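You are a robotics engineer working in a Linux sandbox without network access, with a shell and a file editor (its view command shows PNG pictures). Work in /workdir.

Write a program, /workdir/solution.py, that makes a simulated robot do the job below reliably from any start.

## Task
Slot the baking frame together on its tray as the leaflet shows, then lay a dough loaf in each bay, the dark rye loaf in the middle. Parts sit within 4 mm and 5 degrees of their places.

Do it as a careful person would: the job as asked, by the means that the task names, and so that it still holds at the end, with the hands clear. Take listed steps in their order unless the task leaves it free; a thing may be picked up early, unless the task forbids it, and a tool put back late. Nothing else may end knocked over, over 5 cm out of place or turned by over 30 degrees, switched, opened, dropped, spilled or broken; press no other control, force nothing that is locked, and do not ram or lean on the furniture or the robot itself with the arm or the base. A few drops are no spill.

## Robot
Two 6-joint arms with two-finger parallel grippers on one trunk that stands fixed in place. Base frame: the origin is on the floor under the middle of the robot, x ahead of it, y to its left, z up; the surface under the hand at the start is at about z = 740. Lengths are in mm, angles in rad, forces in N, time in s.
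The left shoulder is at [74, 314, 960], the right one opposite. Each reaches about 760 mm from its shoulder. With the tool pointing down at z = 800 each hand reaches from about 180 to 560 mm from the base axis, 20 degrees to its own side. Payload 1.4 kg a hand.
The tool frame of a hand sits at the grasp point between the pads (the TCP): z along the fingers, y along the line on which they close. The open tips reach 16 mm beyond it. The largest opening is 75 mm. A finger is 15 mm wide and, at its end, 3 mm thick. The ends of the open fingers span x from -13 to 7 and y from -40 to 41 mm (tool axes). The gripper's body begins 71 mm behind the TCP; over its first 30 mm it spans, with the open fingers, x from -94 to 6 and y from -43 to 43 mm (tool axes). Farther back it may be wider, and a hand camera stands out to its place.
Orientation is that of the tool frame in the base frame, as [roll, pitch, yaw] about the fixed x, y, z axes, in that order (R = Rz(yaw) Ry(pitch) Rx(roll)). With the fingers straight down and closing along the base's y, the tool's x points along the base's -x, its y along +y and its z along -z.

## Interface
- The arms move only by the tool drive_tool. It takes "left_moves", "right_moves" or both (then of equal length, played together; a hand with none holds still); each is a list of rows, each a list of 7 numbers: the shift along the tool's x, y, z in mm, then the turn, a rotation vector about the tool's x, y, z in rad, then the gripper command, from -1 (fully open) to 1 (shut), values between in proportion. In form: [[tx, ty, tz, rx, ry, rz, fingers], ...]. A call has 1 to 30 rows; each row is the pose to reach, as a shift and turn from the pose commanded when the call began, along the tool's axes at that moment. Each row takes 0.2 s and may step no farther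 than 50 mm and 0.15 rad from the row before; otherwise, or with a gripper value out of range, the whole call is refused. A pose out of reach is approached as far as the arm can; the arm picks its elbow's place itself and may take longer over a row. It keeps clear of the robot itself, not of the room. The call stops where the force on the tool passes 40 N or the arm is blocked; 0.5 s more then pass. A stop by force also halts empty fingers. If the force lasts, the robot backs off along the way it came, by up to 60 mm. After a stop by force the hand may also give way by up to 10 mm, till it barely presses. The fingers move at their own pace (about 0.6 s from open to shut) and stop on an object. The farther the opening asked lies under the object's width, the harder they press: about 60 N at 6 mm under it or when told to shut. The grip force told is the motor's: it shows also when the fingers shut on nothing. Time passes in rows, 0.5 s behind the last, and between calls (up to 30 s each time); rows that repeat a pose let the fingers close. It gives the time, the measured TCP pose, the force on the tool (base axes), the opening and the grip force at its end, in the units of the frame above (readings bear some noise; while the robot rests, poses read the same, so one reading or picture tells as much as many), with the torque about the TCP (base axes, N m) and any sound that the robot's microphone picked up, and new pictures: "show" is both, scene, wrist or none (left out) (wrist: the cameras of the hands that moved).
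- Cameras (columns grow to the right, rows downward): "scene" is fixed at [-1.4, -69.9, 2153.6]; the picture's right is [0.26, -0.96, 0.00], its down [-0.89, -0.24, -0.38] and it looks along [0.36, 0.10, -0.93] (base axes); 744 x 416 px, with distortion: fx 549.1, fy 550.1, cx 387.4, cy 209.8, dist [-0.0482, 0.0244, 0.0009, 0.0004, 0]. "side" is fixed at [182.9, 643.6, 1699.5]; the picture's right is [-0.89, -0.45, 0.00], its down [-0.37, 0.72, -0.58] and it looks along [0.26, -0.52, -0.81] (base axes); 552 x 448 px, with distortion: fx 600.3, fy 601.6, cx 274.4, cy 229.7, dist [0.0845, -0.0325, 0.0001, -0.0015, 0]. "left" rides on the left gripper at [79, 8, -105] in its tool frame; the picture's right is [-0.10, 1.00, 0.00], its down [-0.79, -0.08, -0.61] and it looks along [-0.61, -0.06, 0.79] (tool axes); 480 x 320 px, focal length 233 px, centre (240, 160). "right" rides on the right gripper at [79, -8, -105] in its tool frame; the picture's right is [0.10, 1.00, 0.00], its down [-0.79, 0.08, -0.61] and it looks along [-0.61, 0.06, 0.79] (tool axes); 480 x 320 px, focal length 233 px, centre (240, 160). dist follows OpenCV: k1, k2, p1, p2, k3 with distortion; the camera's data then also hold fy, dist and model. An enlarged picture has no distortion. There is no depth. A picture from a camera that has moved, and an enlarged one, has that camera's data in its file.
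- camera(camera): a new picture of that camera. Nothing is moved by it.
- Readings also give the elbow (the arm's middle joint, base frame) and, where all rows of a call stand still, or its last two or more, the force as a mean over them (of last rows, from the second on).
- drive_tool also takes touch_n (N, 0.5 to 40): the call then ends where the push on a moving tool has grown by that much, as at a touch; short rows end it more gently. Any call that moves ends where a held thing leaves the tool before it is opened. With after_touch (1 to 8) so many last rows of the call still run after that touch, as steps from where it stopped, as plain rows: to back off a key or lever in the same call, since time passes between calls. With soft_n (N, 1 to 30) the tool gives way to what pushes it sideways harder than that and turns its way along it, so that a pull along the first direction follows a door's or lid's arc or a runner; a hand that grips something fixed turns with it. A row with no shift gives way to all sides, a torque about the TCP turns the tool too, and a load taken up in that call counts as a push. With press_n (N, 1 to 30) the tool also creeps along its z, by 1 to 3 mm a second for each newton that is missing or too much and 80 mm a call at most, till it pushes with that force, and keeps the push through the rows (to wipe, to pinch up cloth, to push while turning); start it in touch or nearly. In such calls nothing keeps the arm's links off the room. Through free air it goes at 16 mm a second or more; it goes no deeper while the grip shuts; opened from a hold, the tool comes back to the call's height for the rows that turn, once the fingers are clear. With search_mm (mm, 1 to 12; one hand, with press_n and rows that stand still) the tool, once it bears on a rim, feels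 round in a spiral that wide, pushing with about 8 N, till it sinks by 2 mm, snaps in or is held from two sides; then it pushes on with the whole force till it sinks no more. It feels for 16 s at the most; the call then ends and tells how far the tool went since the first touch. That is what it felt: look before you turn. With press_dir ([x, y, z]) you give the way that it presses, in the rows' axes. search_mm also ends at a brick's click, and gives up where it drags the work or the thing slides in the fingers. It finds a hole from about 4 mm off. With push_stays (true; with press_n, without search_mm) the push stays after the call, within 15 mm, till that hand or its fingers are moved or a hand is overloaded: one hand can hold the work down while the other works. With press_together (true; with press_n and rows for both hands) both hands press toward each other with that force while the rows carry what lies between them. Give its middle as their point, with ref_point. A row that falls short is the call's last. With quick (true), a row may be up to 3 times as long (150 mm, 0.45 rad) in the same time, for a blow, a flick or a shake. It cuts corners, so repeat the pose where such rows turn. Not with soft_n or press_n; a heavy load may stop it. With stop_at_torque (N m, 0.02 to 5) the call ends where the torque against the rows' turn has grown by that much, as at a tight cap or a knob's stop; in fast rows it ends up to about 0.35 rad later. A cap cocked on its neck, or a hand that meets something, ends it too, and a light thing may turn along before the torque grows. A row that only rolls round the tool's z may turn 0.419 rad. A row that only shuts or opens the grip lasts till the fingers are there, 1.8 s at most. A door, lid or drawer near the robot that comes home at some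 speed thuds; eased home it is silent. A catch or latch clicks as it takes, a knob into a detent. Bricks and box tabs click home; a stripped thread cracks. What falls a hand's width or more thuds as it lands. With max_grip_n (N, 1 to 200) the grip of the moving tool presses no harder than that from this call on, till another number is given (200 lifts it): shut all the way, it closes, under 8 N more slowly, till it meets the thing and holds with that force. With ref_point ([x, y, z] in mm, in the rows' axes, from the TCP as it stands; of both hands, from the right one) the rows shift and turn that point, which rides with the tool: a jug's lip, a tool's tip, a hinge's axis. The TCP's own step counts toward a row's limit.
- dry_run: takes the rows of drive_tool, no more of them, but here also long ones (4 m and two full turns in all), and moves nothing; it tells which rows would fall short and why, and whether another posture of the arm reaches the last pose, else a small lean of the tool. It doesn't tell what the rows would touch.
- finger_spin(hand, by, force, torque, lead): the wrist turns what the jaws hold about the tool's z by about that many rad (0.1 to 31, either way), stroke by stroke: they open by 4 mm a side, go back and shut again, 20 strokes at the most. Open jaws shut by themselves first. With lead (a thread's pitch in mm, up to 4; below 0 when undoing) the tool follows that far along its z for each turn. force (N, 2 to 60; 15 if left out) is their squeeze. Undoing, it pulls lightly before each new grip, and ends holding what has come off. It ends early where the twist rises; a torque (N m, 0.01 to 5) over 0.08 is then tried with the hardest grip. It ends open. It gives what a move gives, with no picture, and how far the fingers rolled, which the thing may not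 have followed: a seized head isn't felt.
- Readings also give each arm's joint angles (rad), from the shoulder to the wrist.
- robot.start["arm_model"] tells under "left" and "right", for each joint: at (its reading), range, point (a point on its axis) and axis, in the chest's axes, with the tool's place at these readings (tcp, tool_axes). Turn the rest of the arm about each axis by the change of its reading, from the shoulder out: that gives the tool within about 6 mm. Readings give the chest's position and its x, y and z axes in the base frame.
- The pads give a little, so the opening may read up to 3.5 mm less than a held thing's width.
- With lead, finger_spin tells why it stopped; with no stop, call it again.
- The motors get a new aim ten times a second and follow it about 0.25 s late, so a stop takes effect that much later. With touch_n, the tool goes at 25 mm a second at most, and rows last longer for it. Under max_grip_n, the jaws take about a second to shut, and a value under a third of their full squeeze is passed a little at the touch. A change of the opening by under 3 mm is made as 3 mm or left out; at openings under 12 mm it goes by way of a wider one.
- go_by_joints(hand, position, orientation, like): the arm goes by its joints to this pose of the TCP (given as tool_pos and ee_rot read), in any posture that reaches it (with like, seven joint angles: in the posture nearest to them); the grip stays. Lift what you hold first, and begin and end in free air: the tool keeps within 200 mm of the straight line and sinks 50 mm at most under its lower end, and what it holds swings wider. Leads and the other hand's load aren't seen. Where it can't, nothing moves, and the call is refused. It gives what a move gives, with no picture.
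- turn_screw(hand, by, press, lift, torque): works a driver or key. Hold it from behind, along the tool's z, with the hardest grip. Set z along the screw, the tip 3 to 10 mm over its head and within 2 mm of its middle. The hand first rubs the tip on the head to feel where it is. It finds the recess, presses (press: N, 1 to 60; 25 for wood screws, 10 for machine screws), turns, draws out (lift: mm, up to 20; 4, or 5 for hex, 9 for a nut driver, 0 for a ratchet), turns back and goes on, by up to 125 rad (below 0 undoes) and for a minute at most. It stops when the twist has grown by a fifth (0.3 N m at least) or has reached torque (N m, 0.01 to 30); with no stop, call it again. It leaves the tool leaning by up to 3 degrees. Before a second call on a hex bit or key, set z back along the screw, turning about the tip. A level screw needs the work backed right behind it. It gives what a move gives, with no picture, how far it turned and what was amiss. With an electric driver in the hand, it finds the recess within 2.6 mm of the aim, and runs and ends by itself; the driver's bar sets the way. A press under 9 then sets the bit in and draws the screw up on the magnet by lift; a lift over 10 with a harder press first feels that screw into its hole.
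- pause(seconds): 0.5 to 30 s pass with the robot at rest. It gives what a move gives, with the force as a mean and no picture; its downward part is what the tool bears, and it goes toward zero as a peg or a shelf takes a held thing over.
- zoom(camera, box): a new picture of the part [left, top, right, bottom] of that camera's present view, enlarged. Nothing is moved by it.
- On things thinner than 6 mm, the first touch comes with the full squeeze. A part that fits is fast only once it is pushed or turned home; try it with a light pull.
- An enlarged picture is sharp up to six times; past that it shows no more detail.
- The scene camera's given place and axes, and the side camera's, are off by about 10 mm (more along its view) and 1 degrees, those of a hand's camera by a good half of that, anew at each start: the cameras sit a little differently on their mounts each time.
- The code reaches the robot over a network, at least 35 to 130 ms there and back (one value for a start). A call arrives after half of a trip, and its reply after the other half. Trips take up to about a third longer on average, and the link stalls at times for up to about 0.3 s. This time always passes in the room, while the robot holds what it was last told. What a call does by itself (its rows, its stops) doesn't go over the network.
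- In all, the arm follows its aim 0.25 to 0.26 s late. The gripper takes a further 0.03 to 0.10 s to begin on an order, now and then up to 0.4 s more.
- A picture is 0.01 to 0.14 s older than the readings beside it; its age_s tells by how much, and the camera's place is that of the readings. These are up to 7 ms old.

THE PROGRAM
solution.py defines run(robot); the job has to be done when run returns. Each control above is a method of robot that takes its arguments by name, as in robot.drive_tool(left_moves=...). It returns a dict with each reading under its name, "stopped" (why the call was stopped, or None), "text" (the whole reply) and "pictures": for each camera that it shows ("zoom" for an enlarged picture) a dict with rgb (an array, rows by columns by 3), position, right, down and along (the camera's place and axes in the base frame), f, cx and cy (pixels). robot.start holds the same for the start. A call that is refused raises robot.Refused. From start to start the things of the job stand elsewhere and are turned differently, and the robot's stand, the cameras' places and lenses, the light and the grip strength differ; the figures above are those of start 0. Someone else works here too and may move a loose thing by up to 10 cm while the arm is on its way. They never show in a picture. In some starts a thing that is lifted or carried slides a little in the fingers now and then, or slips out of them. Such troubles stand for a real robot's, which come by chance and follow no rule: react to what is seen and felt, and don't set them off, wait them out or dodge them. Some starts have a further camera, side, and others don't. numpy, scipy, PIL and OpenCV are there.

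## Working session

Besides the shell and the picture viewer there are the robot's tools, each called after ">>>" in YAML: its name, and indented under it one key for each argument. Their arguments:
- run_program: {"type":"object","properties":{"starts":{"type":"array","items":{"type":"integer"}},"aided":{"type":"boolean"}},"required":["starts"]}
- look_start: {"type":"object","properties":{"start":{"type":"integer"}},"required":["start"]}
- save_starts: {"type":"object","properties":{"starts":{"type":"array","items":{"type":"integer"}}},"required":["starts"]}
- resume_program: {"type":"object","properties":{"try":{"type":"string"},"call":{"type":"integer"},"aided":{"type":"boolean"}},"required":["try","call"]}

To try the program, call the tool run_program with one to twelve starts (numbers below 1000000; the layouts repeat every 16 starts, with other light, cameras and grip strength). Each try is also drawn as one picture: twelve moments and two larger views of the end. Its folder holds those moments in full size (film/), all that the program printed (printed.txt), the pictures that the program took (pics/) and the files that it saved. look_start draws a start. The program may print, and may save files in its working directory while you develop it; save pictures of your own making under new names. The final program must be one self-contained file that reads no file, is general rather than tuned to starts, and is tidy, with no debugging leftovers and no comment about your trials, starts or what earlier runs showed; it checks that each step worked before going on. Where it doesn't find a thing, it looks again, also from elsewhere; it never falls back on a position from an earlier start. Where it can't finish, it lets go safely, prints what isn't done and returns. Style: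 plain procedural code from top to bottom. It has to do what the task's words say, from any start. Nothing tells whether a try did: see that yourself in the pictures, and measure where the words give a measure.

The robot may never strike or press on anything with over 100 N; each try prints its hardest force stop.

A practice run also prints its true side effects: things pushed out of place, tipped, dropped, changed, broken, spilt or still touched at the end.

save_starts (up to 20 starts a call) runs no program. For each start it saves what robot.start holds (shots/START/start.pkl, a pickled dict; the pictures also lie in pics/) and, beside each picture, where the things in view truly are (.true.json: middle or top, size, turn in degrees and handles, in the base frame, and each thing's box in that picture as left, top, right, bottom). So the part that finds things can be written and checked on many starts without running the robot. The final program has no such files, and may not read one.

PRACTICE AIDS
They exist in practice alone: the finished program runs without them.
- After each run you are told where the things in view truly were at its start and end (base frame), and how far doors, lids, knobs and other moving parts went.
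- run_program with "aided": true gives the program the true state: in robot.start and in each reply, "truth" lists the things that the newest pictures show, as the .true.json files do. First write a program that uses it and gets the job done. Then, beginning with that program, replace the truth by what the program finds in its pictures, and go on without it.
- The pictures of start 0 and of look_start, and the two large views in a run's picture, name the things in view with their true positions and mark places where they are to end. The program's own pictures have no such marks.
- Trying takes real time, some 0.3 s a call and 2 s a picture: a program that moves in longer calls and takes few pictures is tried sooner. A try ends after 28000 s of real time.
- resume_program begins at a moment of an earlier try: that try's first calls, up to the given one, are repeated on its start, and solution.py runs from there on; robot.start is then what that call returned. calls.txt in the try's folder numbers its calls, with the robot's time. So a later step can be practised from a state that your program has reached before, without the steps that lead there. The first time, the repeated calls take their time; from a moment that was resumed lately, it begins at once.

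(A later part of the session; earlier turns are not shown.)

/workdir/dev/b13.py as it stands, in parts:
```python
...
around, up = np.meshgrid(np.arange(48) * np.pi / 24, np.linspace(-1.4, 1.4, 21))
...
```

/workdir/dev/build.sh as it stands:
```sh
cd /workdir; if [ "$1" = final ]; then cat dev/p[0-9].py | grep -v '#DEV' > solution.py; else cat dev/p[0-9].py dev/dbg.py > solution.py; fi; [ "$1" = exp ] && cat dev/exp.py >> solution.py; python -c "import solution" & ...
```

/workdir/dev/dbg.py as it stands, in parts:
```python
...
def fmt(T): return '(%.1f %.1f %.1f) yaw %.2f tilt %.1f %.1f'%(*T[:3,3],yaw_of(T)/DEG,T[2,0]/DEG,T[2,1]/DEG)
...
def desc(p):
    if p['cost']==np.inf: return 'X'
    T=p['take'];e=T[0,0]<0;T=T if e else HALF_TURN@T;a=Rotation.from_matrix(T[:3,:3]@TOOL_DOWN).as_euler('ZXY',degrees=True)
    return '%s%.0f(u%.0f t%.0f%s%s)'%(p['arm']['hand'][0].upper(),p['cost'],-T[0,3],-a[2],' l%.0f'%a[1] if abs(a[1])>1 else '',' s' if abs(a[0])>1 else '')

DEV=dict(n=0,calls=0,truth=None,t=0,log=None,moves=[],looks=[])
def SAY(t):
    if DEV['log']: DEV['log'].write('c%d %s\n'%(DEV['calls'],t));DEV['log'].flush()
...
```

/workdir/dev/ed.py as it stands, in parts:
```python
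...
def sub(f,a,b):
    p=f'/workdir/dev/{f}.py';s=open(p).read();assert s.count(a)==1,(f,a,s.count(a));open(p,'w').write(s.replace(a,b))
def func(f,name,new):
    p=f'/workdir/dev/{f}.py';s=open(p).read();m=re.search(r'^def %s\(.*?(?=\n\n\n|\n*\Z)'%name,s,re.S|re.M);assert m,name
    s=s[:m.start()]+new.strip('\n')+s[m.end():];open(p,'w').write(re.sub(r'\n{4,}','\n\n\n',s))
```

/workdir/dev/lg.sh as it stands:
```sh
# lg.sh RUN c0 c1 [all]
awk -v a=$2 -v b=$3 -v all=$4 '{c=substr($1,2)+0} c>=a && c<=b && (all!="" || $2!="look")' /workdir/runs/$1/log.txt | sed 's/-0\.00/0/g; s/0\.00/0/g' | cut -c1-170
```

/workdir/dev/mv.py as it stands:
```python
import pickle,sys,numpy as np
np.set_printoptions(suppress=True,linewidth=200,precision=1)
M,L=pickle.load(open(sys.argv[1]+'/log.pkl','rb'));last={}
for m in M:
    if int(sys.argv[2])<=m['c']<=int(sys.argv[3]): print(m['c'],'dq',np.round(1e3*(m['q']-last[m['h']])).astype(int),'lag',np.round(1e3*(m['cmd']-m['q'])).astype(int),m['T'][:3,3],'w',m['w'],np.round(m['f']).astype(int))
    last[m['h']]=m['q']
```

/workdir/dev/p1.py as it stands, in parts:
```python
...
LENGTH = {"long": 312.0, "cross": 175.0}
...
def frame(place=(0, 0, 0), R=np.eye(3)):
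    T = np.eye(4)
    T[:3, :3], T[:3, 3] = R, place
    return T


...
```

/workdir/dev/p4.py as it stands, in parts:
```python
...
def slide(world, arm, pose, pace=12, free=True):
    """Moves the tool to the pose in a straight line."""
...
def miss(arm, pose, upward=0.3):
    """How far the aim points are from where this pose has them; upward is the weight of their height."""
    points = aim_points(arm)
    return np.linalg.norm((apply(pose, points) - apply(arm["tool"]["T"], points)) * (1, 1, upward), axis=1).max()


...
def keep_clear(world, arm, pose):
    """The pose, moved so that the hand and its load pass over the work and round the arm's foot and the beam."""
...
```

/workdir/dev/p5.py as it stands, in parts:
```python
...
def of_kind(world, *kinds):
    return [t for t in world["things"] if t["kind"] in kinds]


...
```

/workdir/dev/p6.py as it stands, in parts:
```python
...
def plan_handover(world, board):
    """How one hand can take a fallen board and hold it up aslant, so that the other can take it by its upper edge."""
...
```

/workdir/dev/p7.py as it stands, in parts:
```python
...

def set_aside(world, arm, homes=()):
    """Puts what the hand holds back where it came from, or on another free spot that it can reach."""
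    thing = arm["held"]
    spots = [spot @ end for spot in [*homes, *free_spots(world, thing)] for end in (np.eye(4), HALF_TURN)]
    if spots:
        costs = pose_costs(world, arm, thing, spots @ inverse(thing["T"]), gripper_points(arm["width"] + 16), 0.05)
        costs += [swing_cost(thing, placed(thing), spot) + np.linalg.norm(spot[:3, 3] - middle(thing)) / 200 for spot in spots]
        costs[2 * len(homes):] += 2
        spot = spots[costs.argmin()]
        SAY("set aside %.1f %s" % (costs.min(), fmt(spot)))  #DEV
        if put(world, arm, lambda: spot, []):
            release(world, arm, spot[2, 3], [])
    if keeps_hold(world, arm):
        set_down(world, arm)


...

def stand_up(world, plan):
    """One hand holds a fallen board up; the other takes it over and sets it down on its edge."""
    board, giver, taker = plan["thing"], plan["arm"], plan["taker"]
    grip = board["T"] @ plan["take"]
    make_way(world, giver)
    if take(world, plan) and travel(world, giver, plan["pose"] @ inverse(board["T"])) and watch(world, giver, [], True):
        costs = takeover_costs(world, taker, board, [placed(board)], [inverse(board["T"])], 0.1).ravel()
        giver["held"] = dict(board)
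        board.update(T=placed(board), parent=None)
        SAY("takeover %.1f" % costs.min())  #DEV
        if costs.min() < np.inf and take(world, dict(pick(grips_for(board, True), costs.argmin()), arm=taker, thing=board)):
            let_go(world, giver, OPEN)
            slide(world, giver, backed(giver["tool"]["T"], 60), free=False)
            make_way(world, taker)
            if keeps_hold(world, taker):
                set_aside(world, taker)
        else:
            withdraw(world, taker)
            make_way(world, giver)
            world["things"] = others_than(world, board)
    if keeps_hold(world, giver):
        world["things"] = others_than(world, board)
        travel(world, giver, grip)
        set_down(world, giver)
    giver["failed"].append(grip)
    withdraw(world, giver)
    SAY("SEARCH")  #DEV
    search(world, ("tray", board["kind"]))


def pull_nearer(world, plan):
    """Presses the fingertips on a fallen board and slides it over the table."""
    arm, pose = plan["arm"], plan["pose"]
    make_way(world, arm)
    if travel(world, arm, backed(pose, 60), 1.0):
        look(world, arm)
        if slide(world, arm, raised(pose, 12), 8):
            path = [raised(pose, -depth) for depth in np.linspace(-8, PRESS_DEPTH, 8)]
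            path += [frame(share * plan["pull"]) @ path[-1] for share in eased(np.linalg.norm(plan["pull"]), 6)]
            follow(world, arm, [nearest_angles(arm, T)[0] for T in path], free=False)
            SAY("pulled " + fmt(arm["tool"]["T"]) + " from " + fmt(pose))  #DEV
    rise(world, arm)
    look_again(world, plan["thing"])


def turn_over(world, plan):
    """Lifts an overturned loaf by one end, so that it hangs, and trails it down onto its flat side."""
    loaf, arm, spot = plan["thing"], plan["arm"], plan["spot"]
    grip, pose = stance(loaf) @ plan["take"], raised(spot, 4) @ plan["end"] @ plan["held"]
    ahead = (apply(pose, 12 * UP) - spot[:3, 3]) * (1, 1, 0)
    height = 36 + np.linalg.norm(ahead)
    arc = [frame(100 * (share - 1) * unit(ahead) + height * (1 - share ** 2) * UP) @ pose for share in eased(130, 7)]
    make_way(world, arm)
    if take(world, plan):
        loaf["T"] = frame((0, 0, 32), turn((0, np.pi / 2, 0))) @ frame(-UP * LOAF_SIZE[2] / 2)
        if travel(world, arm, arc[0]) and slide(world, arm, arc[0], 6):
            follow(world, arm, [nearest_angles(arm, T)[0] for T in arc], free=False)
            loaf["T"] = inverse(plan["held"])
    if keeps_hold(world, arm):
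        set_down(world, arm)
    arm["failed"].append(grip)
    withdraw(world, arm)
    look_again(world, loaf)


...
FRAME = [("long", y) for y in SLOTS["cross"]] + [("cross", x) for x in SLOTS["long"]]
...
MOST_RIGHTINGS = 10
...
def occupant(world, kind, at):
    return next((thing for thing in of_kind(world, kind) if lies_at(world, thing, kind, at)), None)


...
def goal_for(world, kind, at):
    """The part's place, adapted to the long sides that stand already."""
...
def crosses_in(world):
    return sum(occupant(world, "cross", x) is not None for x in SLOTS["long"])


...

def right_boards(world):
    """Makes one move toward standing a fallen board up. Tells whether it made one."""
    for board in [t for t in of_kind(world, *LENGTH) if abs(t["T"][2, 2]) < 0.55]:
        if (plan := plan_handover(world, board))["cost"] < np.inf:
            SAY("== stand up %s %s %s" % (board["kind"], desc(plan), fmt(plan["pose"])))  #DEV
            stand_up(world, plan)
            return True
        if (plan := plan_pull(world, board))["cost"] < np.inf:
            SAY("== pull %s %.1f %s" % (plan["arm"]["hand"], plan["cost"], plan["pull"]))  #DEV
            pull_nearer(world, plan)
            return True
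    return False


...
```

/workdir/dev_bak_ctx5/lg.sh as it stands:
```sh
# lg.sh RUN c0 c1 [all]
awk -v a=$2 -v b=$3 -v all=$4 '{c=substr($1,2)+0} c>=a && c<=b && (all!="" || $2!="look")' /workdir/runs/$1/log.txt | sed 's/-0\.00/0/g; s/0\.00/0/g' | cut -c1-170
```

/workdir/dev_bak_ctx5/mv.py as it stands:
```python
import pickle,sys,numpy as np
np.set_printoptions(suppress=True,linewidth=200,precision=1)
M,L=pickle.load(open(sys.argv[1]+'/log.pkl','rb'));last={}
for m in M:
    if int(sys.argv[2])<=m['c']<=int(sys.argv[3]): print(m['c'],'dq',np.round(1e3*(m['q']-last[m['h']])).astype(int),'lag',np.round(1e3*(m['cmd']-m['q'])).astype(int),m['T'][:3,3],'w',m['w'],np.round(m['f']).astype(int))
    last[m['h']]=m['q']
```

```bash
cd /workdir && cat dev/p6.py
```

```text
# ---------------------------------------------------------------- choosing a grip

BOARD_BITE = 15.0
LOAF_SQUEEZE = 5.0  # N; dough keeps a dent from about 7 N on
LOAF_RELEASE = 56.0
LOAF_TIPS = 9.0  # height of the fingertips on a loaf
LOAF_FALL = 15.0  # the fingers stop short in a bay, and the loaf sinks this much at most
FINGER_WAIST = (6, 0, -17)  # up to here the fingers, open round a loaf, fit into a bay
HALF_TURN = upright(0, 0, 0, np.pi)


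def gripper_points(width):
    """Points on the edges of the fingers, the palm and the camera, in the tool's axes."""
    blocks = np.vstack([gripper_blocks(width)[:9], [HAND_CAMERA]])
    edges = np.vstack([blocks[:, :4] * (1 - t) + blocks[:, 4:] * t for t in (0, 0.5, 1)]).reshape(-1, 3)
    return np.vstack([edges, np.linspace(blocks[8, 1], blocks[8, 3], 7)])


def board_grip(offset, tilt, lean):
    """The tool in a board's axes before and after the fingers shut; they swing the board into their own plane."""
    height = HEIGHT - BOARD_BITE
    return dict(take=tool_pose(-offset, 0, height * np.cos(lean) + 7 * abs(np.sin(lean)), 0, tilt, lean),
                held=tool_pose(-offset, 0, height, 0, tilt), opening=THICK / np.cos(lean) + 31 * abs(np.tan(lean)) + 14)


def loaf_grip(offset, tilt, lean, tips=LOAF_TIPS):
    """The tool in a loaf's axes, with the fingertips just under its belly."""
    height = max(tips, 23 * abs(np.sin(lean))) + 16 * np.cos(tilt) * np.cos(lean)
    back = offset + 12 * np.sin(tilt) - 8 * np.sin(lean) ** 2
    pose = tool_pose(-back, (LOAF_SIZE[2] / 2 - height) * np.tan(lean), height, 0, tilt, lean)
    return dict(take=pose, held=pose, opening=60.0 if lean or tilt < -0.5 else 70.0, squeeze=LOAF_SQUEEZE)


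def width_share(along):
    """How wide a loaf is that far from its middle, as a share of its width there."""
    return max(0.1, 1 - (abs(along) / 46.5) ** 2.5) ** 0.4


def end_grip(offset, tilt, lean):
    """A light grip near an end of a loaf, and where the tool is on the loaf once that has swung over in the fingers."""
    swung = loaf_grip(-offset, tilt - np.sign(offset) * 35 * DEG, 0, 12)
    return dict(loaf_grip(offset, tilt, lean, 12), held=swung["held"], opening=58.0, squeeze=3.0)


def flat_grip(offset, tilt, lean):
    """The tool over the middle of a fallen board, with a fingertip on either of its long edges."""
    height = 16 * np.cos(tilt) + 7 * abs(np.sin(tilt)) - THICK / 2
    pose = tool_pose(-offset - 12 * np.sin(tilt), 0, height, 0, tilt, lean)
    return dict(take=pose, held=pose, opening=68.0)


def grip_table(make_grip, offsets, scale, tilts, leans):
    """The ways to take a thing, from either end, and what speaks against each. The first offset is the best."""
    grips = []
    for offset, tilt, lean in itertools.product(offsets, np.array(tilts) * DEG, np.array(leans) * DEG):
        grip = make_grip(offset, tilt, lean)
        grip["points"] = gripper_points(grip["opening"])
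        grip["cost"] = ((offset - offsets[0]) / scale) ** 2 + (tilt / 0.35) ** 2 + abs(lean) / 0.07 + 8 * (abs(lean) > 0.7)
        grips += [grip, dict(grip, take=HALF_TURN @ grip["take"], held=HALF_TURN @ grip["held"])]
    return {key: np.array([grip[key] for grip in grips]) for key in grips[0]}


TILTS, LEANS = (0, 8, 16, 24, 32, 39, 45, -8, -16, -24, -32, -39), range(-42, 43, 6)
GRIPS = {"long": grip_table(board_grip, (0, 20, -20, 70, 105), 35, TILTS, LEANS),
         "cross": grip_table(board_grip, (20, 5, -15, -35, 40), 35, TILTS, LEANS),
         **dict.fromkeys(LOAVES, grip_table(loaf_grip, (3, -2), 3, TILTS, LEANS))}
END_GRIPS = grip_table(end_grip, (22, -22), 99, TILTS, LEANS)
FLAT_GRIPS = {"long": grip_table(flat_grip, (-20, 20, -70, 70, 105), 60, TILTS, (0, -6, 6)),
              "cross": grip_table(flat_grip, (-36, 42, -20, 20), 60, TILTS, (0, -6, 6))}


def pick(grips, which):
    return {key: values[which] for key, values in grips.items()}


def stance(thing):
    """The pose in which a thing is taken. How far a loaf has rolled shows too little to go by it."""
    T = thing["T"]
    if not is_loaf(thing):
        return T
    return frame(middle(thing), turn(UP * yaw_of(T)) @ turn((0, -np.arcsin(T[2, 0]), 0))) @ frame(-UP * LOAF_SIZE[2] / 2)


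def pose_costs(world, arm, thing, poses, points, least_room=0.07, lift=30):
    """What speaks against each tool pose: little room for the joints, there or that much higher, and things near."""
    read = inverse(stand(arm)) @ poses
    room = np.minimum(solve_angles(arm, read)[1], solve_angles(arm, raised(read, lift))[1] + 0.02)
    costs = np.where(room > least_room, 4 * ramp(room, 0.25, 0.07) ** 2, np.inf)
    which = np.flatnonzero(room > least_room)
    poses, points = poses[which], np.broadcast_to(points, (len(poses),) + points.shape[-2:])[which]
    cloud = points @ poses[:, :3, :3].swapaxes(1, 2) + poses[:, None, :3, 3]
    back = poses[:, None, :3, 2] / poses[:, None, 2:3, 2]
    gaps = [cloud[..., 2] - floor_at(world, cloud) + 7 * (points[..., 2] > 10)]
    gaps += [np.linalg.norm((cloud + 30 * back - foot(arm))[..., :2], axis=-1) - 75]
    gaps += [distance_to(t, cloud) for t in others_than(world, thing)
             if t["kind"] != "tray" and distance_to(t, poses[:, :3, 3]).min(initial=999) < 160]
    gap = np.min(gaps, (0, 2), initial=99)
    costs[which] += np.where(gap > -3, 3 * (np.maximum(0, 7 - gap) / 5) ** 2, np.inf)
    gap = np.min([distance_to(beam(arm), cloud + height * back) for height in (0, 25, 50)], (0, 2), initial=99)
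    costs[which] += np.where(gap > 11, 25 * ramp(gap, 25, 11), np.inf)
    return costs


def swing_cost(thing, start, goal):
    return (np.linalg.norm(step_between(start, goal)[3:]) * thing["shape"]["size"][0] / 250) ** 2


def grips_for(thing, snug):
    """A snug goal leaves the fingers just their own room, so the tool may not lean there, nor tilt far."""
    grips = GRIPS[thing["kind"]]
    tilt, lean = -np.arcsin(grips["take"][:, 2, :2].T) / DEG
    return pick(grips, (abs(tilt) < 25) & (abs(lean) < 1) & (tilt > (-17 if is_loaf(thing) else -25))) if snug else grips


def ways_to_take(world, thing, start, grips):
    """For each hand, the best grips by which it can take the thing at start. Those like one that failed cost more."""
    poses, ways = start @ grips["take"], []
    for arm in world["arms"]:
        costs = grips["cost"] + pose_costs(world, arm, thing, poses, grips["points"])
        for pose in arm["failed"]:
            costs += 7 * np.exp(-np.sum(((poses - pose) / (0.35, 0.35, 0.35, 40)) ** 2, (1, 2)))
        which = np.argsort(costs)[:min(120, np.isfinite(costs).sum())]
        if len(which):
            ways.append((arm, dict(pick(grips, which), cost=costs[which])))
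    return ways


def plan_move(world, thing, start, goal, snug=False, ways=None):
    """The cheapest way for one hand to take the thing at start and put it at goal; its cost is infinite without one."""
    release = gripper_points(20 if snug else thing["shape"]["size"][1] + 12)
    best = dict(cost=np.inf)
    for arm, grips in ways_to_take(world, thing, start, grips_for(thing, snug)) if ways is None else ways:
        for end in (np.eye(4), HALF_TURN):
            costs = pose_costs(world, arm, thing, raised(goal, 3) @ end @ grips["held"], release, lift=62)
            costs += grips["cost"] + swing_cost(thing, start, goal @ end)
            if goal[2, 3] > FRAME_TOP - 5:
                costs += np.where(abs(grips["held"][:, 2, 1]) < 0.01, 12, np.inf)
            if costs.min() < best["cost"]:
                best = dict(pick(grips, costs.argmin()), arm=arm, thing=thing, end=end, cost=costs.min())
    return best


def plan_direct(world, things, goal, snug):
    return min((plan_move(world, thing, stance(thing), goal, snug) for thing in things), key=lambda p: p["cost"])


def free_spots(world, thing, run_out=6):
    """Poses at which the thing can be set down on the table or the plank, within the ground that is known to bear."""
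    length, width, _ = thing["shape"]["size"]
    footprint = box(np.linspace(-1, 1, 15) * (length / 2 + run_out), np.linspace(-1, 1, 5) * (width / 2 + 10), (8,))
    spots = np.array([upright(x, y, 0, yaw) for x, y in GRID[::12, ::12].reshape(-1, 2) for yaw in np.arange(8) * np.pi / 8])
    points = footprint @ spots[:, :3, :3].swapaxes(1, 2) + spots[:, None, :3, 3]
    floors = floor_at(world, points)
    spots[:, 2, 3] = floors.max(1)
    points[..., 2] += floors
    free = (world["ground"].find_simplex(points[..., :2]) >= 0) & (floors == floors[:, :1])
    for other in others_than(world, thing):
        free &= distance_to(other, points) > 6
    return list(np.random.default_rng(0).permutation(spots[free.all(1)])[:400])


def crossings(world):
    """Poses at which a loaf can rest for a moment on the frame, where two of its boards cross."""
    return [place_on_tray(world, "long", 0.93 * y) @ upright(0.97 * x, 0, HEIGHT, yaw)
            for y in SLOTS["cross"] for x in SLOTS["long"] for yaw in np.arange(4) * np.pi / 4]


def plan_detour(world, things, goal, snug, further=1):
    """A move of one of the things to a spot from which it can go on to the goal with a new grip or the other hand."""
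    spots = free_spots(world, things[0]) + (crossings(world) if snug else [])
    plain = grips_for(things[0], True)
    onward = [plan_move(world, things[0], spot, goal, snug, ways_to_take(world, things[0], spot, plain))["cost"]
              for spot in spots]
    best = dict(cost=np.inf)
    for thing in things:
        ways = ways_to_take(world, thing, stance(thing), grips_for(thing, False))
        least = min([grips["cost"][0] for _, grips in ways], default=np.inf)
        for k in np.argsort(onward):
            if least + onward[k] < best["cost"] - 1:
                plan = plan_move(world, thing, stance(thing), spots[k], ways=ways)
                plan["cost"] += onward[k] + np.linalg.norm((spots[k] - thing["T"])[:3, 3]) / 150
                best = min(best, dict(plan, spot=spots[k]), key=lambda p: p["cost"])
    if best["cost"] == np.inf and further and min(onward, default=np.inf) < np.inf:
        return plan_detour(world, things, spots[np.argmin(onward)], False, further - 1)
    return best


def plan_aside(world, loaf, grips, run_out):
    """How a hand can take a loaf by one of these grips, and the free strip on which it can lay it down."""
    ways = ways_to_take(world, loaf, stance(loaf), grips)
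    best = dict(cost=np.inf)
    for spot in free_spots(world, loaf, run_out):
        plan = plan_move(world, loaf, stance(loaf), spot, ways=ways)
        plan["cost"] += np.linalg.norm(spot[:3, 3] - middle(loaf)) / 80
        best = min(best, dict(plan, spot=spot), key=lambda p: p["cost"])
    return best


def bay_grips(loaf):
    """The shallow grips for which a bay leaves room."""
    tips = FRAME_TOP - 33 - stance(loaf)[2, 3]
    return grip_table(lambda *how: dict(loaf_grip(*how, tips), opening=LOAF_RELEASE), (0,), 3, (0, 8, 16, -8), (0,))


def takeover_costs(world, taker, board, poses, givers, least_room):
    """What speaks against each plain grip on a board in the air: by the giver's pose on it, by its pose, by grip."""
    grips = grips_for(board, True)
    clouds = grips["points"] @ grips["take"][:, :3, :3].swapaxes(1, 2) + grips["take"][:, None, :3, 3]
    gaps = np.array([KDTree(apply(T, gripper_points(HEIGHT + 10))).query(clouds)[0].min(1) for T in givers])
    costs = [pose_costs(world, taker, board, T @ grips["take"], grips["points"], least_room, 70) for T in poses]
    return np.where(gaps > 25, 8 * ramp(gaps, 50, 25), np.inf)[:, None] + costs + grips["cost"]


def plan_handover(world, board):
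    """How one hand can take a fallen board and hold it up aslant, so that the other can take it by its upper edge."""
    face = -np.sign(board["T"][2, 1])
    lying = frame(UP * HEIGHT / 2, turn((face * np.pi / 2, 0, 0)))
    flat = FLAT_GRIPS[board["kind"]]
    flat = dict(flat, take=lying @ flat["take"], held=lying @ flat["held"])
    aslant = np.array([upright(x, y, work_top(world) + 60, yaw) @ frame(R=turn((-face * np.pi / 4, 0, 0)))
                       for x, y, yaw in box((340, 400, 460), (0, -90, 90), np.arange(16) * np.pi / 8)])
    best = dict(cost=np.inf)
    for giver, grips in ways_to_take(world, board, board["T"], flat):
        taker, grips = next(arm for arm in world["arms"] if arm is not giver), pick(grips, slice(20))
        poses = aslant[aslant[:, 1, 2] * SIDE[taker["hand"]] > 0.4]
        costs = np.sort(takeover_costs(world, taker, board, poses, grips["held"], 0.15))[..., :3].mean(2)
        for row, held, points, cost in zip(costs, grips["held"], grips["points"], grips["cost"]):
            row += cost + pose_costs(world, giver, board, poses @ held, points, 0.12, 70)
        if costs.min() < best["cost"]:
            how, where = np.unravel_index(costs.argmin(), costs.shape)
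            best = dict(pick(grips, how), arm=giver, taker=taker, thing=board, pose=poses[where], cost=costs.min())
    return best


def plan_pull(world, board):
    """Where shut fingers can press on an end of a fallen board, and how far they can draw it toward the shoulder."""
    best = dict(cost=np.inf)
    for arm, end in itertools.product(world["arms"], (-1, 1)):
        along = end * board["T"][:3, 0]
        tip = middle(board) + along * LENGTH[board["kind"]] / 2
        point = tip - 42 * along + UP * THICK / 2
        inward = unit((foot(arm) - point) * (1, 1, 0))
        track = tip + np.outer(np.arange(20, 90, 5), inward)
        length = 20 + 5 * np.cumprod(np.min([distance_to(t, track) for t in others_than(world, board)], 0) > 30).sum()
        leans = np.arange(-55, 56, 5) * DEG
        poses = [tool_pose(*point, np.arctan2(*inward[[1, 0]]) + np.copysign(np.pi / 2, lean), 0, lean) for lean in leans]
        poses = poses @ frame(-16 * UP)
        costs = pose_costs(world, arm, board, poses, gripper_points(0)) + 8 * abs(leans) - length / 8
        if costs.min() < best["cost"]:
            best = dict(arm=arm, thing=board, pose=poses[costs.argmin()], pull=length * inward, cost=costs.min())
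    return best
```

```bash
cd /workdir && sh dev/lg.sh 034_start12 129 215 1 | cut -c1-170 | head -110
```

```text
c129   look 252/277 r d[0.2 0.7 0.6 | -0.06 -0.05 -0.19]
c129   look 221/222 236/243 110/115 111/118 l:0.97
c129 examined long 680/699 (639.3 -126.1 745.5) yaw 80.72 tilt 0.1 -57.3
c129 == stand up long R6(u-70 t-0 l-90) (340.0 -90.0 859.0) yaw -22.50 tilt 0.0 -40.5
c134   look 505/534 283/327 225/258 r d[-0.2 -5.7 1.8 | 0.27 -0.11 0.04] l:0.94
c136   look 254/262 r d[-0.6 0.4 -1.9 | 0.02 0.05 0.06]
c138   look 260/266 r d[-0.2 0.1 -0.8 | 0.01 -0.02 0.05]
c138 grip miss 1.1
c150 SEARCH
c156 found long 0.88 0.93 (630.5 -130.7 745.6) yaw 83.01 tilt -0.5 -57.3
c164   look 281/299 r d[0.0 1.5 0.5 | -0.22 0.17 0.14]
c166   look 263/281 r d[0.7 1.5 0.5 | -0.04 -0.08 -0.23]
c166   look 225/226 207/212 124/124 89/92 l:0.97
c166 examined long 646/655 (630.5 -130.9 745.3) yaw 83.02 tilt 0.0 -57.3
c166 == stand up long R7(u-75 t-0 l-90 s) (400.0 90.0 859.0) yaw 0 tilt 0.0 -40.5
c171   look 631/645 147/174 239/249 r d[0.5 -1.0 0.3 | 0.04 -0.06 0.04] l:0.94
c173   look 286/292 r d[-0.9 0.9 -2.1 | -0.04 -0.06 0.07]
c177   look 223/245 r d[0.0 0.2 -0.5 | -0.03 -0.10 -0.04]
c178 grip miss 1.6
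c188 SEARCH
c194 found long 0.88 0.92 (623.8 -185.7 748.5) yaw 85.01 tilt -3.8 -57.2
c202   look 33/223 r d[-0.2 0.2 -0.0 | -0.04 -0.02 0]
c204   look 144/249 r d[0.2 0.9 0.6 | -0.01 0.13 -0.05]
c204   look 223/229 200/222 93/144 96/116 l:0.95
c204 examined long 614/713 (623.6 -185.2 752.3) yaw 85.11 tilt -2.4 -57.2
c213   look 212/334 r d[-1.0 -1.1 0.3 | 0.12 -0.09 0.18]
c215   look 184/215 r d[0.1 0.6 0.6 | -0.07 0.01 -0.10]
c215   look 130/141 198/207 174/191 105/111 l:0.93
c215 examined long 608/651 (533.7 -145.6 765.1) yaw 83.87 tilt -7.5 -0.2
c215 == stand up long R3(u-72 t-0 l-90 s) (340.0 90.0 900.2) yaw 0 tilt 0.0 -40.5
```

```bash
cd /workdir && python dev/mv.py runs/034_start12 136 151 | cut -c1-200; python dev/mv.py runs/034_start12 177 189 | cut -c1-200
```

```text
137 dq [  1   9  21 -38  -5   9] lag [  7  15  17 -15  -8   8] [ 602.  -191.   760.4] w 67.8 [-1 -1  2]
139 dq [ 1  2 -3  9  0  8] lag [  6  14  19 -23  -8   0] [ 599.8 -190.7  760.2] w 57.6 [-11  -2   2]
140 dq [  -7 -134  -47  182  -33   -5] lag [ -2 -35 -18  53  45  17] [ 590.  -200.1  836.4] w 57.6 [-1  0 -6]
141 dq [ -2 -30  -4  32 -28  -7] lag [ -6 -75 -20  44  39  18] [ 587.6 -206.1  851.3] w 57.6 [12  3 -8]
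142 dq [ -2 -27  26   9 -23  -3] lag [ -5 -68 -18  41  33  14] [ 583.7 -211.7  857.8] w 57.6 [  1   1 -10]
143 dq [ -2  -3 -54  34 -26  -2] lag [ -6 -71   9  32  36  12] [ 587.7 -216.7  871.6] w 57.6 [15  3 -5]
144 dq [ -4 -15  37 -11  -2  -7] lag [ -4 -75   1  25  12  17] [ 584.3 -219.6  870.1] w 57.6 [17  3 -4]
145 dq [ -7  -8   0  13 -12  -3] lag [ -1 -68   1  24  21  13] [ 583.  -225.3  873.4] w 57.6 [-4  0 -9]
146 dq [ 16  62  10 -53  89  19] lag [  9 -16 -16   7  62   9] [ 584.  -203.2  844.2] w 57.6 [-15  -3  -7]
147 dq [   3   68  116 -198   35   22] lag [   6  -83 -132  205   27  -13] [ 591.1 -194.7  783.1] w 57.6 [-5 -3 -2]
147 dq [  7  12 -17   6   0  -7] lag [ 0  0  0  2  2 -1] [168.7 543.  970.4] w 74.9 [1 0 0]
147 dq [0 0 0 0 0 0] lag [   6  -83 -132  205   27  -13] [ 591.1 -194.7  783.1] w 57.6 [-5 -3 -2]
148 dq [  8   3  -1  -2  12 -14] lag [ -8  -3   1   2 -12  14] [ 590.8 -188.7  782.2] w 71.7 [-5 -1  0]
149 dq [   3  -34 -102  110   16   -8] lag [-11  38 -33  39 -16  20] [ 595.2 -184.1  824.1] w 71.7 [ 0 -1  2]
150 dq [  0 -60  15  21  14  -2] lag [ -8   1 -53  40 -14  13] [ 594.3 -181.8  851.6] w 71.7 [-1 -1 -2]
151 dq [ 0  2 -1  0  0  0] lag [ 0 -2  1  0  0  0] [ 594.6 -181.9  851.8] w 71.7 [1 1 0]
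178 dq [-7 -2  0 -2  0  2] lag [ -6  -3  -1 -15  -2  -1] [ 592.8 -203.3  762.3] w 67.5 [-3  1  0]
179 dq [ 0  0 -1  0  0 -3] lag [ -6  -4   1 -15  -2   2] [ 593.1 -203.5  762.4] w 57.6 [3 0 1]
180 dq [   2  -98 -136  238  -71    8] lag [  0 -74 -40  58  90  -8] [ 595.  -213.4  835.3] w 57.6 [  2   0 -11]
181 dq [   2   -6 -112  104  -53    6] lag [  0   7 -57  67  70  -6] [ 598.8 -220.   861.3] w 57.6 [-16   1  -8]
182 dq [  -4   23 -125   91  -45    5] lag [ -4 -68 -10  35  62   7] [ 603.  -227.5  879.3] w 57.6 [ -5   1 -10]
183 dq [ -2 -19  -8  22 -26   5] lag [ -8 -73  -6  31  56   8] [ 600.7 -232.5  887.1] w 57.6 [17  1 -6]
184 dq [ -4 -17  20   6 -20   0] lag [ -6 -83  11  33  36  13] [ 597.4 -237.3  889.4] w 57.6 [14  0 -6]
185 dq [ -2 -14   0  21 -20   0] lag [ -8 -79   9  34  35  13] [ 593.6 -241.1  894.3] w 57.6 [18  0 -5]
186 dq [ -10  -18  272 -235   10   19] lag [   2  -61 -262  269   25   -6] [ 586.5 -244.6  834.8] w 57.6 [ 8 -2 -3]
186 dq [-1  0  0  0  2 -2] lag [ 1  0  0  0 -2  2] [168.5 543.  970.3] w 74.9 [0 0 0]
186 dq [0 0 0 0 0 0] lag [   2  -61 -262  269   25   -6] [ 586.5 -244.6  834.8] w 57.6 [ 8 -2 -3]
187 dq [  0  -3   0 -19  12   0] lag [  0   3   0  19 -12   0] [ 591.1 -242.8  837.2] w 71.7 [11 -1 -1]
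188 dq [  1 -55 -14   5   5   0] lag [  2  15 -29  41  -7   1] [ 599.  -242.1  868.1] w 71.7 [-2  0 -3]
189 dq [-2  3 -1  0  0  0] lag [ 2 -3  1  0  0  0] [ 599.3 -243.   868.3] w 71.7 [ 0 -1  0]
```

```bash
cd /workdir && cat dev/p4.py
```

```text
# ---------------------------------------------------------------- arm motion

def raised(T, height):
    return frame(UP * height) @ T


def backed(tool, height):
    """The tool drawn back along its fingers till it is that much higher."""
    return tool @ frame(UP * height / min(tool[2, 2], -0.5))


def tool_pose(x, y, z, heading, tilt=0.0, lean=0.0):
    """The tool pointing down, its camera behind; tilt swings the tips ahead, lean to the left."""
    return frame((x, y, z), turn(UP * heading) @ turn((lean, 0, 0)) @ turn((0, -tilt, 0)) @ TOOL_DOWN)


def take_readings(arm, reply):
    angles = read_angles(arm, reply)
    arm["error_cov"][TOOL_ERROR, TOOL_ERROR] += spread(0.4, 0.08) * min(1, 0.1 + 3 * abs(angles - arm["angles"]).max())
    arm["way"] = np.where(abs(angles - arm["angles"]) > 0.002, np.sign(angles - arm["angles"]), arm["way"])
    arm.update(angles=angles, width=reply[arm["hand"] + "_grip_width"])
    expect_tool(arm)
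    NOTE(arm, reply)  #DEV


def anchor(world, arm):
    """Commands the pose that the arm has, so that the rows which follow start from a known command."""
    T = links(arm, arm["angles"])[0]
    try:
        reply = world["robot"].go_by_joints(hand=arm["hand"], position=T[:3, 3].tolist(),
                                            orientation=Rotation.from_matrix(T[:3, :3]).as_euler("xyz").tolist(),
                                            like=np.insert(arm["angles"] * arm["signs"] + SQUARE, 2, 0).tolist())
    except world["robot"].Refused:
        return
    arm.update(command=arm["angles"], anchored=True)
    take_readings(arm, reply)


def drive(world, arm, moves, **options):
    """One call of drive_tool. Tells whether it ran to its end; if not, both arms forget their commands."""
    reply = world["robot"].drive_tool(**{arm["hand"] + "_moves": moves}, **options)
    take_readings(arm, reply)
    if reply["stopped"]: SAY("STOPPED " + reply["stopped"][:75])  #DEV
    if "out of reach" in reply["text"]: SAY("SHORT " + reply["text"].split("out of reach")[1][36:].split("\n")[0])  #DEV
    trailing = abs(arm["command"] - arm["angles"]).max()
    if not reply["stopped"] and "out of reach" not in reply["text"] and trailing < 0.12:
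        return True
    for halted in world["arms"]:
        take_readings(halted, reply)
        halted.update(command=halted["angles"], anchored=False)
    return False


def send(world, arm, commands):
    """Drives through a list of joint commands. Tells whether the arm went through all of them."""
    rows = [arm["command"]]
    for command in commands:
        step = step_between(links(arm, rows[-1])[0], links(arm, command)[0])
        count = 1 + int(max(np.linalg.norm(step[:3]) / 40, np.linalg.norm(step[3:]) / 0.12))
        rows += list(np.linspace(rows[-1], command, count + 1)[1:])
    fingers = float(1 - 2 * arm["opening"] / OPEN)
    for first in range(1, len(rows), 30):
        origin, batch = links(arm, arm["command"])[0], rows[first:first + 30]
        arm["command"] = batch[-1]
        if not drive(world, arm, [[*step_between(origin, links(arm, c)[0]).tolist(), fingers] for c in batch]):
            return False
    return True


def lead(arm, angles, way):
    """The command that brings the joints, turning that way, to these angles against friction and weight."""
    T, points, axes = links(arm, angles)
    extra = abs(joint_loads(T, points, axes)) - USUAL_LOAD
    command = angles + arm["sag"] + SAG_GROWTH * extra + way * (arm["band"] + BAND_GROWTH * extra)
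    if arm["held"]:
        command -= WEIGHT[arm["held"]["kind"]] * levers(apply(T, key_points(arm).mean(0)), points, axes) / STIFFNESS
    return np.clip(command, arm["limits"][:, 0] + 0.005, arm["limits"][:, 1] - 0.005)


def follow(world, arm, path, free=True):
    """Goes through a list of joint angles. Where the way is free, it learns how far the joints trail."""
    first = last = arm["angles"]
    way, commands = np.zeros(6), []
    for angles in path:
        way = np.where(abs(angles - last) > 1e-4, np.sign(angles - last), way)
        if not commands:
            commands.append(lead(arm, last, 0.8 * way))
        commands.append(lead(arm, angles, way))
        last = angles
    done = send(world, arm, commands + commands[-1:] * 2)
    if done and free and abs(last - arm["angles"]).max() < 0.025:
        short = np.clip(last - arm["angles"], -0.01, 0.01)
        short *= np.where(abs(arm["angles"] - first) < 0.002, 0.5, 0.25)
        arm["band"] = np.clip(arm["band"] + short * way, 0.4 * DEAD_BAND, 1.8 * DEAD_BAND)
        arm["sag"] = np.clip(arm["sag"] + short * abs(way), SAG - DEAD_BAND, SAG + DEAD_BAND)
    return done


def eased(length, pace):
    """Shares of a way of that length, row by row, with a gentle start and end."""
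    t = np.linspace(0, 1, 2 + int(1.5 * length / pace))[1:]
    return t * t * (3 - 2 * t)


def nearest_angles(arm, pose):
    """Like angles_for, but a pose at the limit of the arm's reach is moved toward the shoulder or away from it."""
    angles, room = angles_for(arm, pose)
    if room > 0.04:
        return angles, room
    outward = unit((pose[:3, 3] - foot(arm)) * (1, 1, 0))
    read = pose @ inverse(true_pose(arm, angles)) @ links(arm, angles)[0]
    angles, rooms = solve_angles(arm, np.array([frame(d * outward) for d in sorted(range(-50, 51), key=abs)]) @ read)
    best = np.minimum(rooms, 0.04).argmax()
    return angles[best], rooms[best]


def slide(world, arm, pose, pace=12, free=True):
    """Moves the tool to the pose in a straight line."""
    start = true_pose(arm, arm["angles"])
    step = step_between(start, pose)
    length = max(np.linalg.norm(step[:3]), 250 * np.linalg.norm(step[3:]))
    path = [nearest_angles(arm, nudge(start, share * step))[0] for share in eased(length, pace)]
    return follow(world, arm, path, free)


def dip(world, arm, pose):
    """Lowers the held thing's foot a little way with the elbow at rest, whose jerks would throw it off its line."""
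    T, points, axes = links(arm, arm["angles"])
    point = arm["held"]["T"][:3, 3]
    rates = joint_rates(frame(apply(T, point)), points, axes) * np.outer((1, 1, 1, 20, 20, 20), (1, 1, 0, 1, 1, 1))
    shift = apply(pose, point) - apply(arm["tool"]["T"], point)
    step = np.linalg.pinv(rates)[:, :3] @ shift
    return follow(world, arm, [arm["angles"] + share * step for share in eased(np.linalg.norm(shift), 4)], free=False)


def key_points(arm, scale=1.0):
    """In the tool's axes, the corners of what it holds, scaled about its middle, or else of its fingertips."""
    if not arm["held"]:
        return box((-20, 7), (-arm["opening"] / 2, arm["opening"] / 2), (-10, 16))
    points = corners(arm["held"], arm["held"]["T"])
    return points.mean(0) + scale * (points - points.mean(0))


def aim_points(arm):
    """The points by which the tool is steered. A loaf's place matters more than its turn."""
    return key_points(arm, 0.5 if arm["held"] and is_loaf(arm["held"]) else 1.0)


def miss(arm, pose, upward=0.3):
    """How far the aim points are from where this pose has them; upward is the weight of their height."""
    points = aim_points(arm)
    return np.linalg.norm((apply(pose, points) - apply(arm["tool"]["T"], points)) * (1, 1, upward), axis=1).max()


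def settle(world, arm, pose, within, upward=0.3, tries=7, free=True):
    """Nudges joints until the readings put the tool at the pose. The big joints move in jerks, so they are spared.

    Tells whether it is near the pose; from farther off it doesn't try, as something must be in the way.
    """
    choices = np.array(list(itertools.product((0, 1), repeat=6)))[1:]
    for attempt in range(tries):
        expect_tool(arm)
        if not within * (1 + 0.12 * attempt) < miss(arm, pose, upward) < 10:
            break
        T, points, axes = links(arm, arm["angles"])
        keys = aim_points(arm)
        rates = (np.cross(axes, apply(T, keys)[:, None] - points) * (1, 1, upward)).swapaxes(1, 2).reshape(-1, 6)
        wanted = ((apply(pose, keys) - apply(arm["tool"]["T"], keys)) * (1, 1, upward)).ravel()
        steps = np.array([np.linalg.solve(A.T @ A + 900 * np.eye(6), A.T @ wanted) for A in rates * choices[:, None]])
        costs = np.sum((steps @ rates.T - wanted) ** 2, 1) + choices @ np.sum((rates * STEP_SCATTER) ** 2, 0)
        if not follow(world, arm, [arm["angles"] + steps[costs.argmin()]], free):
            return False
    return miss(arm, pose, upward) < 10


def work_top(world):
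    return max([FRAME_TOP] + [corners(t)[:, 2].max() for t in world["things"] if not t["parent"]])


def hand_points(arm, pose):
    """The corners of the hand and its load."""
    return apply(pose, np.vstack([key_points(arm), gripper_blocks(arm["width"]).reshape(-1, 3), HAND_CAMERA]))


def over_beam(arm, pose):
    """How far the hand's points lie behind the beam's front, within its ends and under its top."""
    x, y, z = apply(inverse(beam(arm)["T"]), hand_points(arm, pose)).T
    front, end, top = corners(beam(arm), np.eye(4)).max(0)
    return front - x, end - abs(y), top - z


def keep_clear(world, arm, pose):
    """The pose, moved so that the hand and its load pass over the work and round the arm's foot and the beam."""
    pose = raised(pose, max(0, work_top(world) + (48 if arm["held"] else 28) - hand_points(arm, pose)[:, 2].min()))
    outward = unit((pose[:3, 3] - foot(arm)) * (1, 1, 0))
    ahead, aside = np.array([outward, np.cross(UP, outward)]) @ (hand_points(arm, pose) - foot(arm)).T
    pose = frame(outward * max(0, ((95 - ahead) * ramp(abs(aside), 110, 50)).max())) @ pose
    behind, within, under = over_beam(arm, pose)
    push = (behind + 22) * ramp(within, -45, -20) * ramp(under, -55, -30)
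    return frame((max(0, push.max()), 0, 0)) @ pose


def rise(world, arm):
    """Lifts the hand and its load clear of the work, after drawing them from under the beam. Tells whether it did."""
    behind, within, under = over_beam(arm, arm["tool"]["T"])
    caught = (behind > -6) & (within > -6) & (under > 0)
    if caught.any():
        ways = [(behind[caught].max() + 14, 0, 7), (0, SIDE[arm["hand"]] * (within[caught].max() + 14), 7)]
        if not slide(world, arm, frame(min(ways, key=np.linalg.norm)) @ arm["tool"]["T"], 5, free=False) and arm["held"]:
            return False
    for _ in range(3):
        pose = keep_clear(world, arm, arm["tool"]["T"])
        if miss(arm, pose, 1) < 9:
            return True
        if not slide(world, arm, pose, free=False) and arm["held"]:
            return False
    return miss(arm, keep_clear(world, arm, arm["tool"]["T"]), 1) < 22


def travel(world, arm, pose, opening=None):
    """Rises and goes across to the pose, or to above it, with the fingers taking a new opening."""
    for _ in range(1 if arm["held"] else 3):
        if not rise(world, arm):
            return False
        if not arm["anchored"]:
            anchor(world, arm)
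        arm["opening"] = opening or arm["opening"]
        first, last = arm["angles"], nearest_angles(arm, keep_clear(world, arm, pose))[0]
        start, end = true_pose(arm, first)[:3, 3], true_pose(arm, last)[:3, 3]
        path = []
        for share in eased(max(np.linalg.norm(end - start), 250 * abs(last - first).max()), 32):
            curved = true_pose(arm, first + share * (last - first))
            straight = frame(start + share * (end - start), curved[:3, :3])
            angles, room = nearest_angles(arm, keep_clear(world, arm, straight))
            path.append(angles if room > 0 else nearest_angles(arm, keep_clear(world, arm, curved))[0])
        if follow(world, arm, path):
            return True
    return False


def set_fingers(world, arm, *openings, **options):
    """Takes the fingers through these openings with the arm at rest."""
    moves = []
    for before, opening in zip((arm["width"],) + openings, openings):
        moves += [[0.0] * 6 + [float(1 - 2 * opening / OPEN)]] * min(7, 3 + int(abs(opening - before) / 8))
    arm["opening"] = openings[-1]
    drive(world, arm, moves, **options)


def park(world, arm):
    """Takes the arm aside, out of the other arm's way and of the fixed cameras' view."""
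    side = SIDE[arm["hand"]]
    pose = tool_pose(170, side * 540, TABLE + 230, side * 40 * DEG)
    if miss(arm, pose) > 40:
        travel(world, arm, pose)
```

```bash
cd /workdir && cat dev/ed.py && cp -r dev dev_bak_0956 && python - <<'EOF'
exec(open('dev/ed.py').read())
import re
s=open('dev/p6.py').read()
s=s[:s.index("\n\ndef plan_pull")]
open('dev/p6.py','w').write(s.rstrip("\n")+"\n")
s=open('dev/p7.py').read()
a=s.index("def pull_nearer"); b=s.index("def turn_over")
s=s[:a]+s[b:]
s=re.sub(r"PRESS_DEPTH = .*\n","",s)
open('dev/p7.py','w').write(s)
func('p7','right_boards','''def right_boards(world):
    """Tries to stand a fallen board up. Tells whether it did try."""
    for board in [t for t in of_kind(world, *LENGTH) if abs(t["T"][2, 2]) < 0.55]:
        if world["rightings"] < MOST_RIGHTINGS and (plan := plan_handover(world, board))["cost"] < np.inf:
            SAY("== stand up %s %s %s" % (board["kind"], desc(plan), fmt(plan["pose"])))  #DEV
            vacant = [p for p in FRAME[:2] if p[0] == board["kind"] and not (occupant(world, *p) or crosses_in(world))]
            stand_up(world, plan, [goal_for(world, *place) for place in vacant])
            world["rightings"] += 2
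            return True
    return False
''')
sub('p7','def stand_up(world, plan):','def stand_up(world, plan, homes):')
sub('p7','                set_aside(world, taker)\n','                set_aside(world, taker, homes)\n')
sub('p7','def set_aside(world, arm, homes=()):\n    """Puts what the hand holds back where it came from, or on another free spot that it can reach."""','def set_aside(world, arm, homes):\n    """Puts what the hand holds on one of the homes, or on another free spot that it can reach."""')
sub('p4','''    for _ in range(3):
        pose = keep_clear(world, arm, arm["tool"]["T"])
        if miss(arm, pose, 1) < 9:
            return True
        if not slide(world, arm, pose, free=False) and arm["held"]:
            return False
''','''    pose = arm["tool"]["T"]
    for _ in range(3):
        short = (keep_clear(world, arm, arm["tool"]["T"]) - arm["tool"]["T"])[:3, 3]
        if np.linalg.norm(short) < 9:
            return True
        pose = frame(short) @ pose
        if not slide(world, arm, pose, free=False):
            if arm["held"]:
                return False
            pose = arm["tool"]["T"]
''')
EOF
sh dev/build.sh; cat dev/exp.py; cat dev/dbg.py
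```

```text
import re
def sub(f,a,b):
    p=f'/workdir/dev/{f}.py';s=open(p).read();assert s.count(a)==1,(f,a,s.count(a));open(p,'w').write(s.replace(a,b))
def func(f,name,new):
    p=f'/workdir/dev/{f}.py';s=open(p).read();m=re.search(r'^def %s\(.*?(?=\n\n\n|\n*\Z)'%name,s,re.S|re.M);assert m,name
    s=s[:m.start()]+new.strip('\n')+s[m.end():];open(p,'w').write(re.sub(r'\n{4,}','\n\n\n',s))
2310 solution.py
# experiment: the second long side is dropped
_put=put
def put(world,arm,goal,around):
    t=arm['held']
    if t['kind']=='long' and occupant(world,'long',-63.5) and not DEV.get('f'):
        DEV['f']=1;SAY('== LET FALL');T=arm['tool']['T'];slide(world,arm,raised(T,30));set_fingers(world,arm,70);slide(world,arm,backed(T,90));set_fingers(world,arm,0)
        return False
    return _put(world,arm,goal,around)
_bring=bring
def bring(world,kind,at):
    if kind=='long': _bring(world,kind,at)
import pickle,sys,time
np.set_printoptions(suppress=True,linewidth=200,precision=2)
LAST={}
def DEBUG(views,matches): LAST['v']=views; LAST['m']=matches
def draw(view,matches=None,k=2):
    im=cv2.resize(np.clip(view['image'],0,255).astype(np.uint8)[:,:,::-1],None,fx=k,fy=k,interpolation=cv2.INTER_CUBIC).copy()
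    for s,t,c in (matches if matches is not None else LAST['m']):
        if s['view'] is not view: continue
        p=(pixel_rates(s,[])[0]+.5)*k-.5
        for a,m,cc,o in zip(p,s['miss'],c,s['outline']):
            col=((0,255,0) if o else (255,255,0)) if cc>.2 and abs(m)<1.3 else ((0,0,255) if o else (255,0,255))
            cv2.circle(im,(int(round(a[0]*16)),int(round(a[1]*16))),12,col,-1,cv2.LINE_AA,4)
    return im
def sheet(ims,cols,path,w=None):
    if w: ims=[cv2.resize(i,(w,int(i.shape[0]*w/i.shape[1])),interpolation=cv2.INTER_AREA) for i in ims]
    H=max(i.shape[0] for i in ims);W=max(i.shape[1] for i in ims);rows=(len(ims)+cols-1)//cols
    o=np.zeros((rows*H,cols*W,3),np.uint8)
    for k,i in enumerate(ims): o[k//cols*H:k//cols*H+i.shape[0],k%cols*W:k%cols*W+i.shape[1]]=i if i.ndim==3 else i[...,None]
    cv2.imwrite(path,o)
def fmt(T): return '(%.1f %.1f %.1f) yaw %.2f tilt %.1f %.1f'%(*T[:3,3],yaw_of(T)/DEG,T[2,0]/DEG,T[2,1]/DEG)
def fs(s): return '[%.1f %.1f %.1f | %.2f %.2f %.2f]'%(*s[:3],*(np.array(s[3:])/DEG))
CAND=[]
def desc(p):
    if p['cost']==np.inf: return 'X'
    T=p['take'];e=T[0,0]<0;T=T if e else HALF_TURN@T;a=Rotation.from_matrix(T[:3,:3]@TOOL_DOWN).as_euler('ZXY',degrees=True)
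    return '%s%.0f(u%.0f t%.0f%s%s)'%(p['arm']['hand'][0].upper(),p['cost'],-T[0,3],-a[2],' l%.0f'%a[1] if abs(a[1])>1 else '',' s' if abs(a[0])>1 else '')

DEV=dict(n=0,calls=0,truth=None,t=0,log=None,moves=[],looks=[])
def SAY(t):
    if DEV['log']: DEV['log'].write('c%d %s\n'%(DEV['calls'],t));DEV['log'].flush()
def NOTE(arm,reply):
    DEV['moves'].append(dict(c=DEV['calls'],h=arm['hand'],cmd=arm['command'],q=arm['angles'],w=arm['width'],f=reply[arm['hand']+'_contact_force'],band=arm['band'],sag=arm['sag'],T=arm['tool']['T']))
    for k in reply:
        if 'sound' in k and reply[k]: SAY('SOUND '+str(reply[k]))
def LOOKED(world,arm,views,moved):
    if not DEV['log'] or not views: return
    DEV['n']+=1;sheet([draw(v,k=1) for v in views],3,'l%03d.jpg'%DEV['calls'])
    t='  look '+' '.join('%d/%d'%(v['found'],v['shown']) for v in views)
    if arm: t+=' %s d%s'%(arm['hand'][0],fs(step_between(true_pose(arm,arm['angles']),arm['tool']['T'])))
    t+=''.join(' %s:%.2f'%(m['kind'][0],m['matched']) for m in moved)
    SAY(t)
    DEV['looks'].append(dict(c=DEV['calls'],truth=DEV['truth'],things=[(m['kind'],placed(m),m['parent'] is not None) for m in world['things']],cams=[placed(v['camera']) for v in views],gains=[v['camera'].get('gains',np.ones(3)) for v in views],screens=[np.array(v['screens'],np.float32) for v in views],tool=arm and arm['tool']['T']))
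class Spy:
    def __init__(s,r): s.r=r;s.start=r.start;s.Refused=r.Refused
    def __getattr__(s,n):
        def f(**k):
            DEV['calls']+=1;r=getattr(s.r,n)(**k);DEV['t']=r.get('time_s',DEV['t'])
            if r.get('truth') and (n=='zoom' and k['camera']=='scene'): DEV['truth']=r['truth']
            return r
        return f
if 'run' in globals():
    _run=run
    def run(robot):
        DEV['log']=open('log.txt','w');t=time.time()
        try: _run(Spy(robot))
        finally: pickle.dump((DEV['moves'],DEV['looks']),open('log.pkl','wb'));print('calls',DEV['calls'],'real %.0f'%(time.time()-t))

def SHOT(arm):
    p=apply(arm['tool']['T'],(0,0,20))+box((-110,110),(-110,110),(-60,60));vs=fixed_views(DEV['w'],p)+[hand_view(DEV['w'],arm)]
    sheet([draw(v,[],k=1) for v in vs],3,'s%03d.jpg'%DEV['calls'],400);SAY('shot w%.1f %s'%(arm['width'],fmt(arm['tool']['T'])));return True
```

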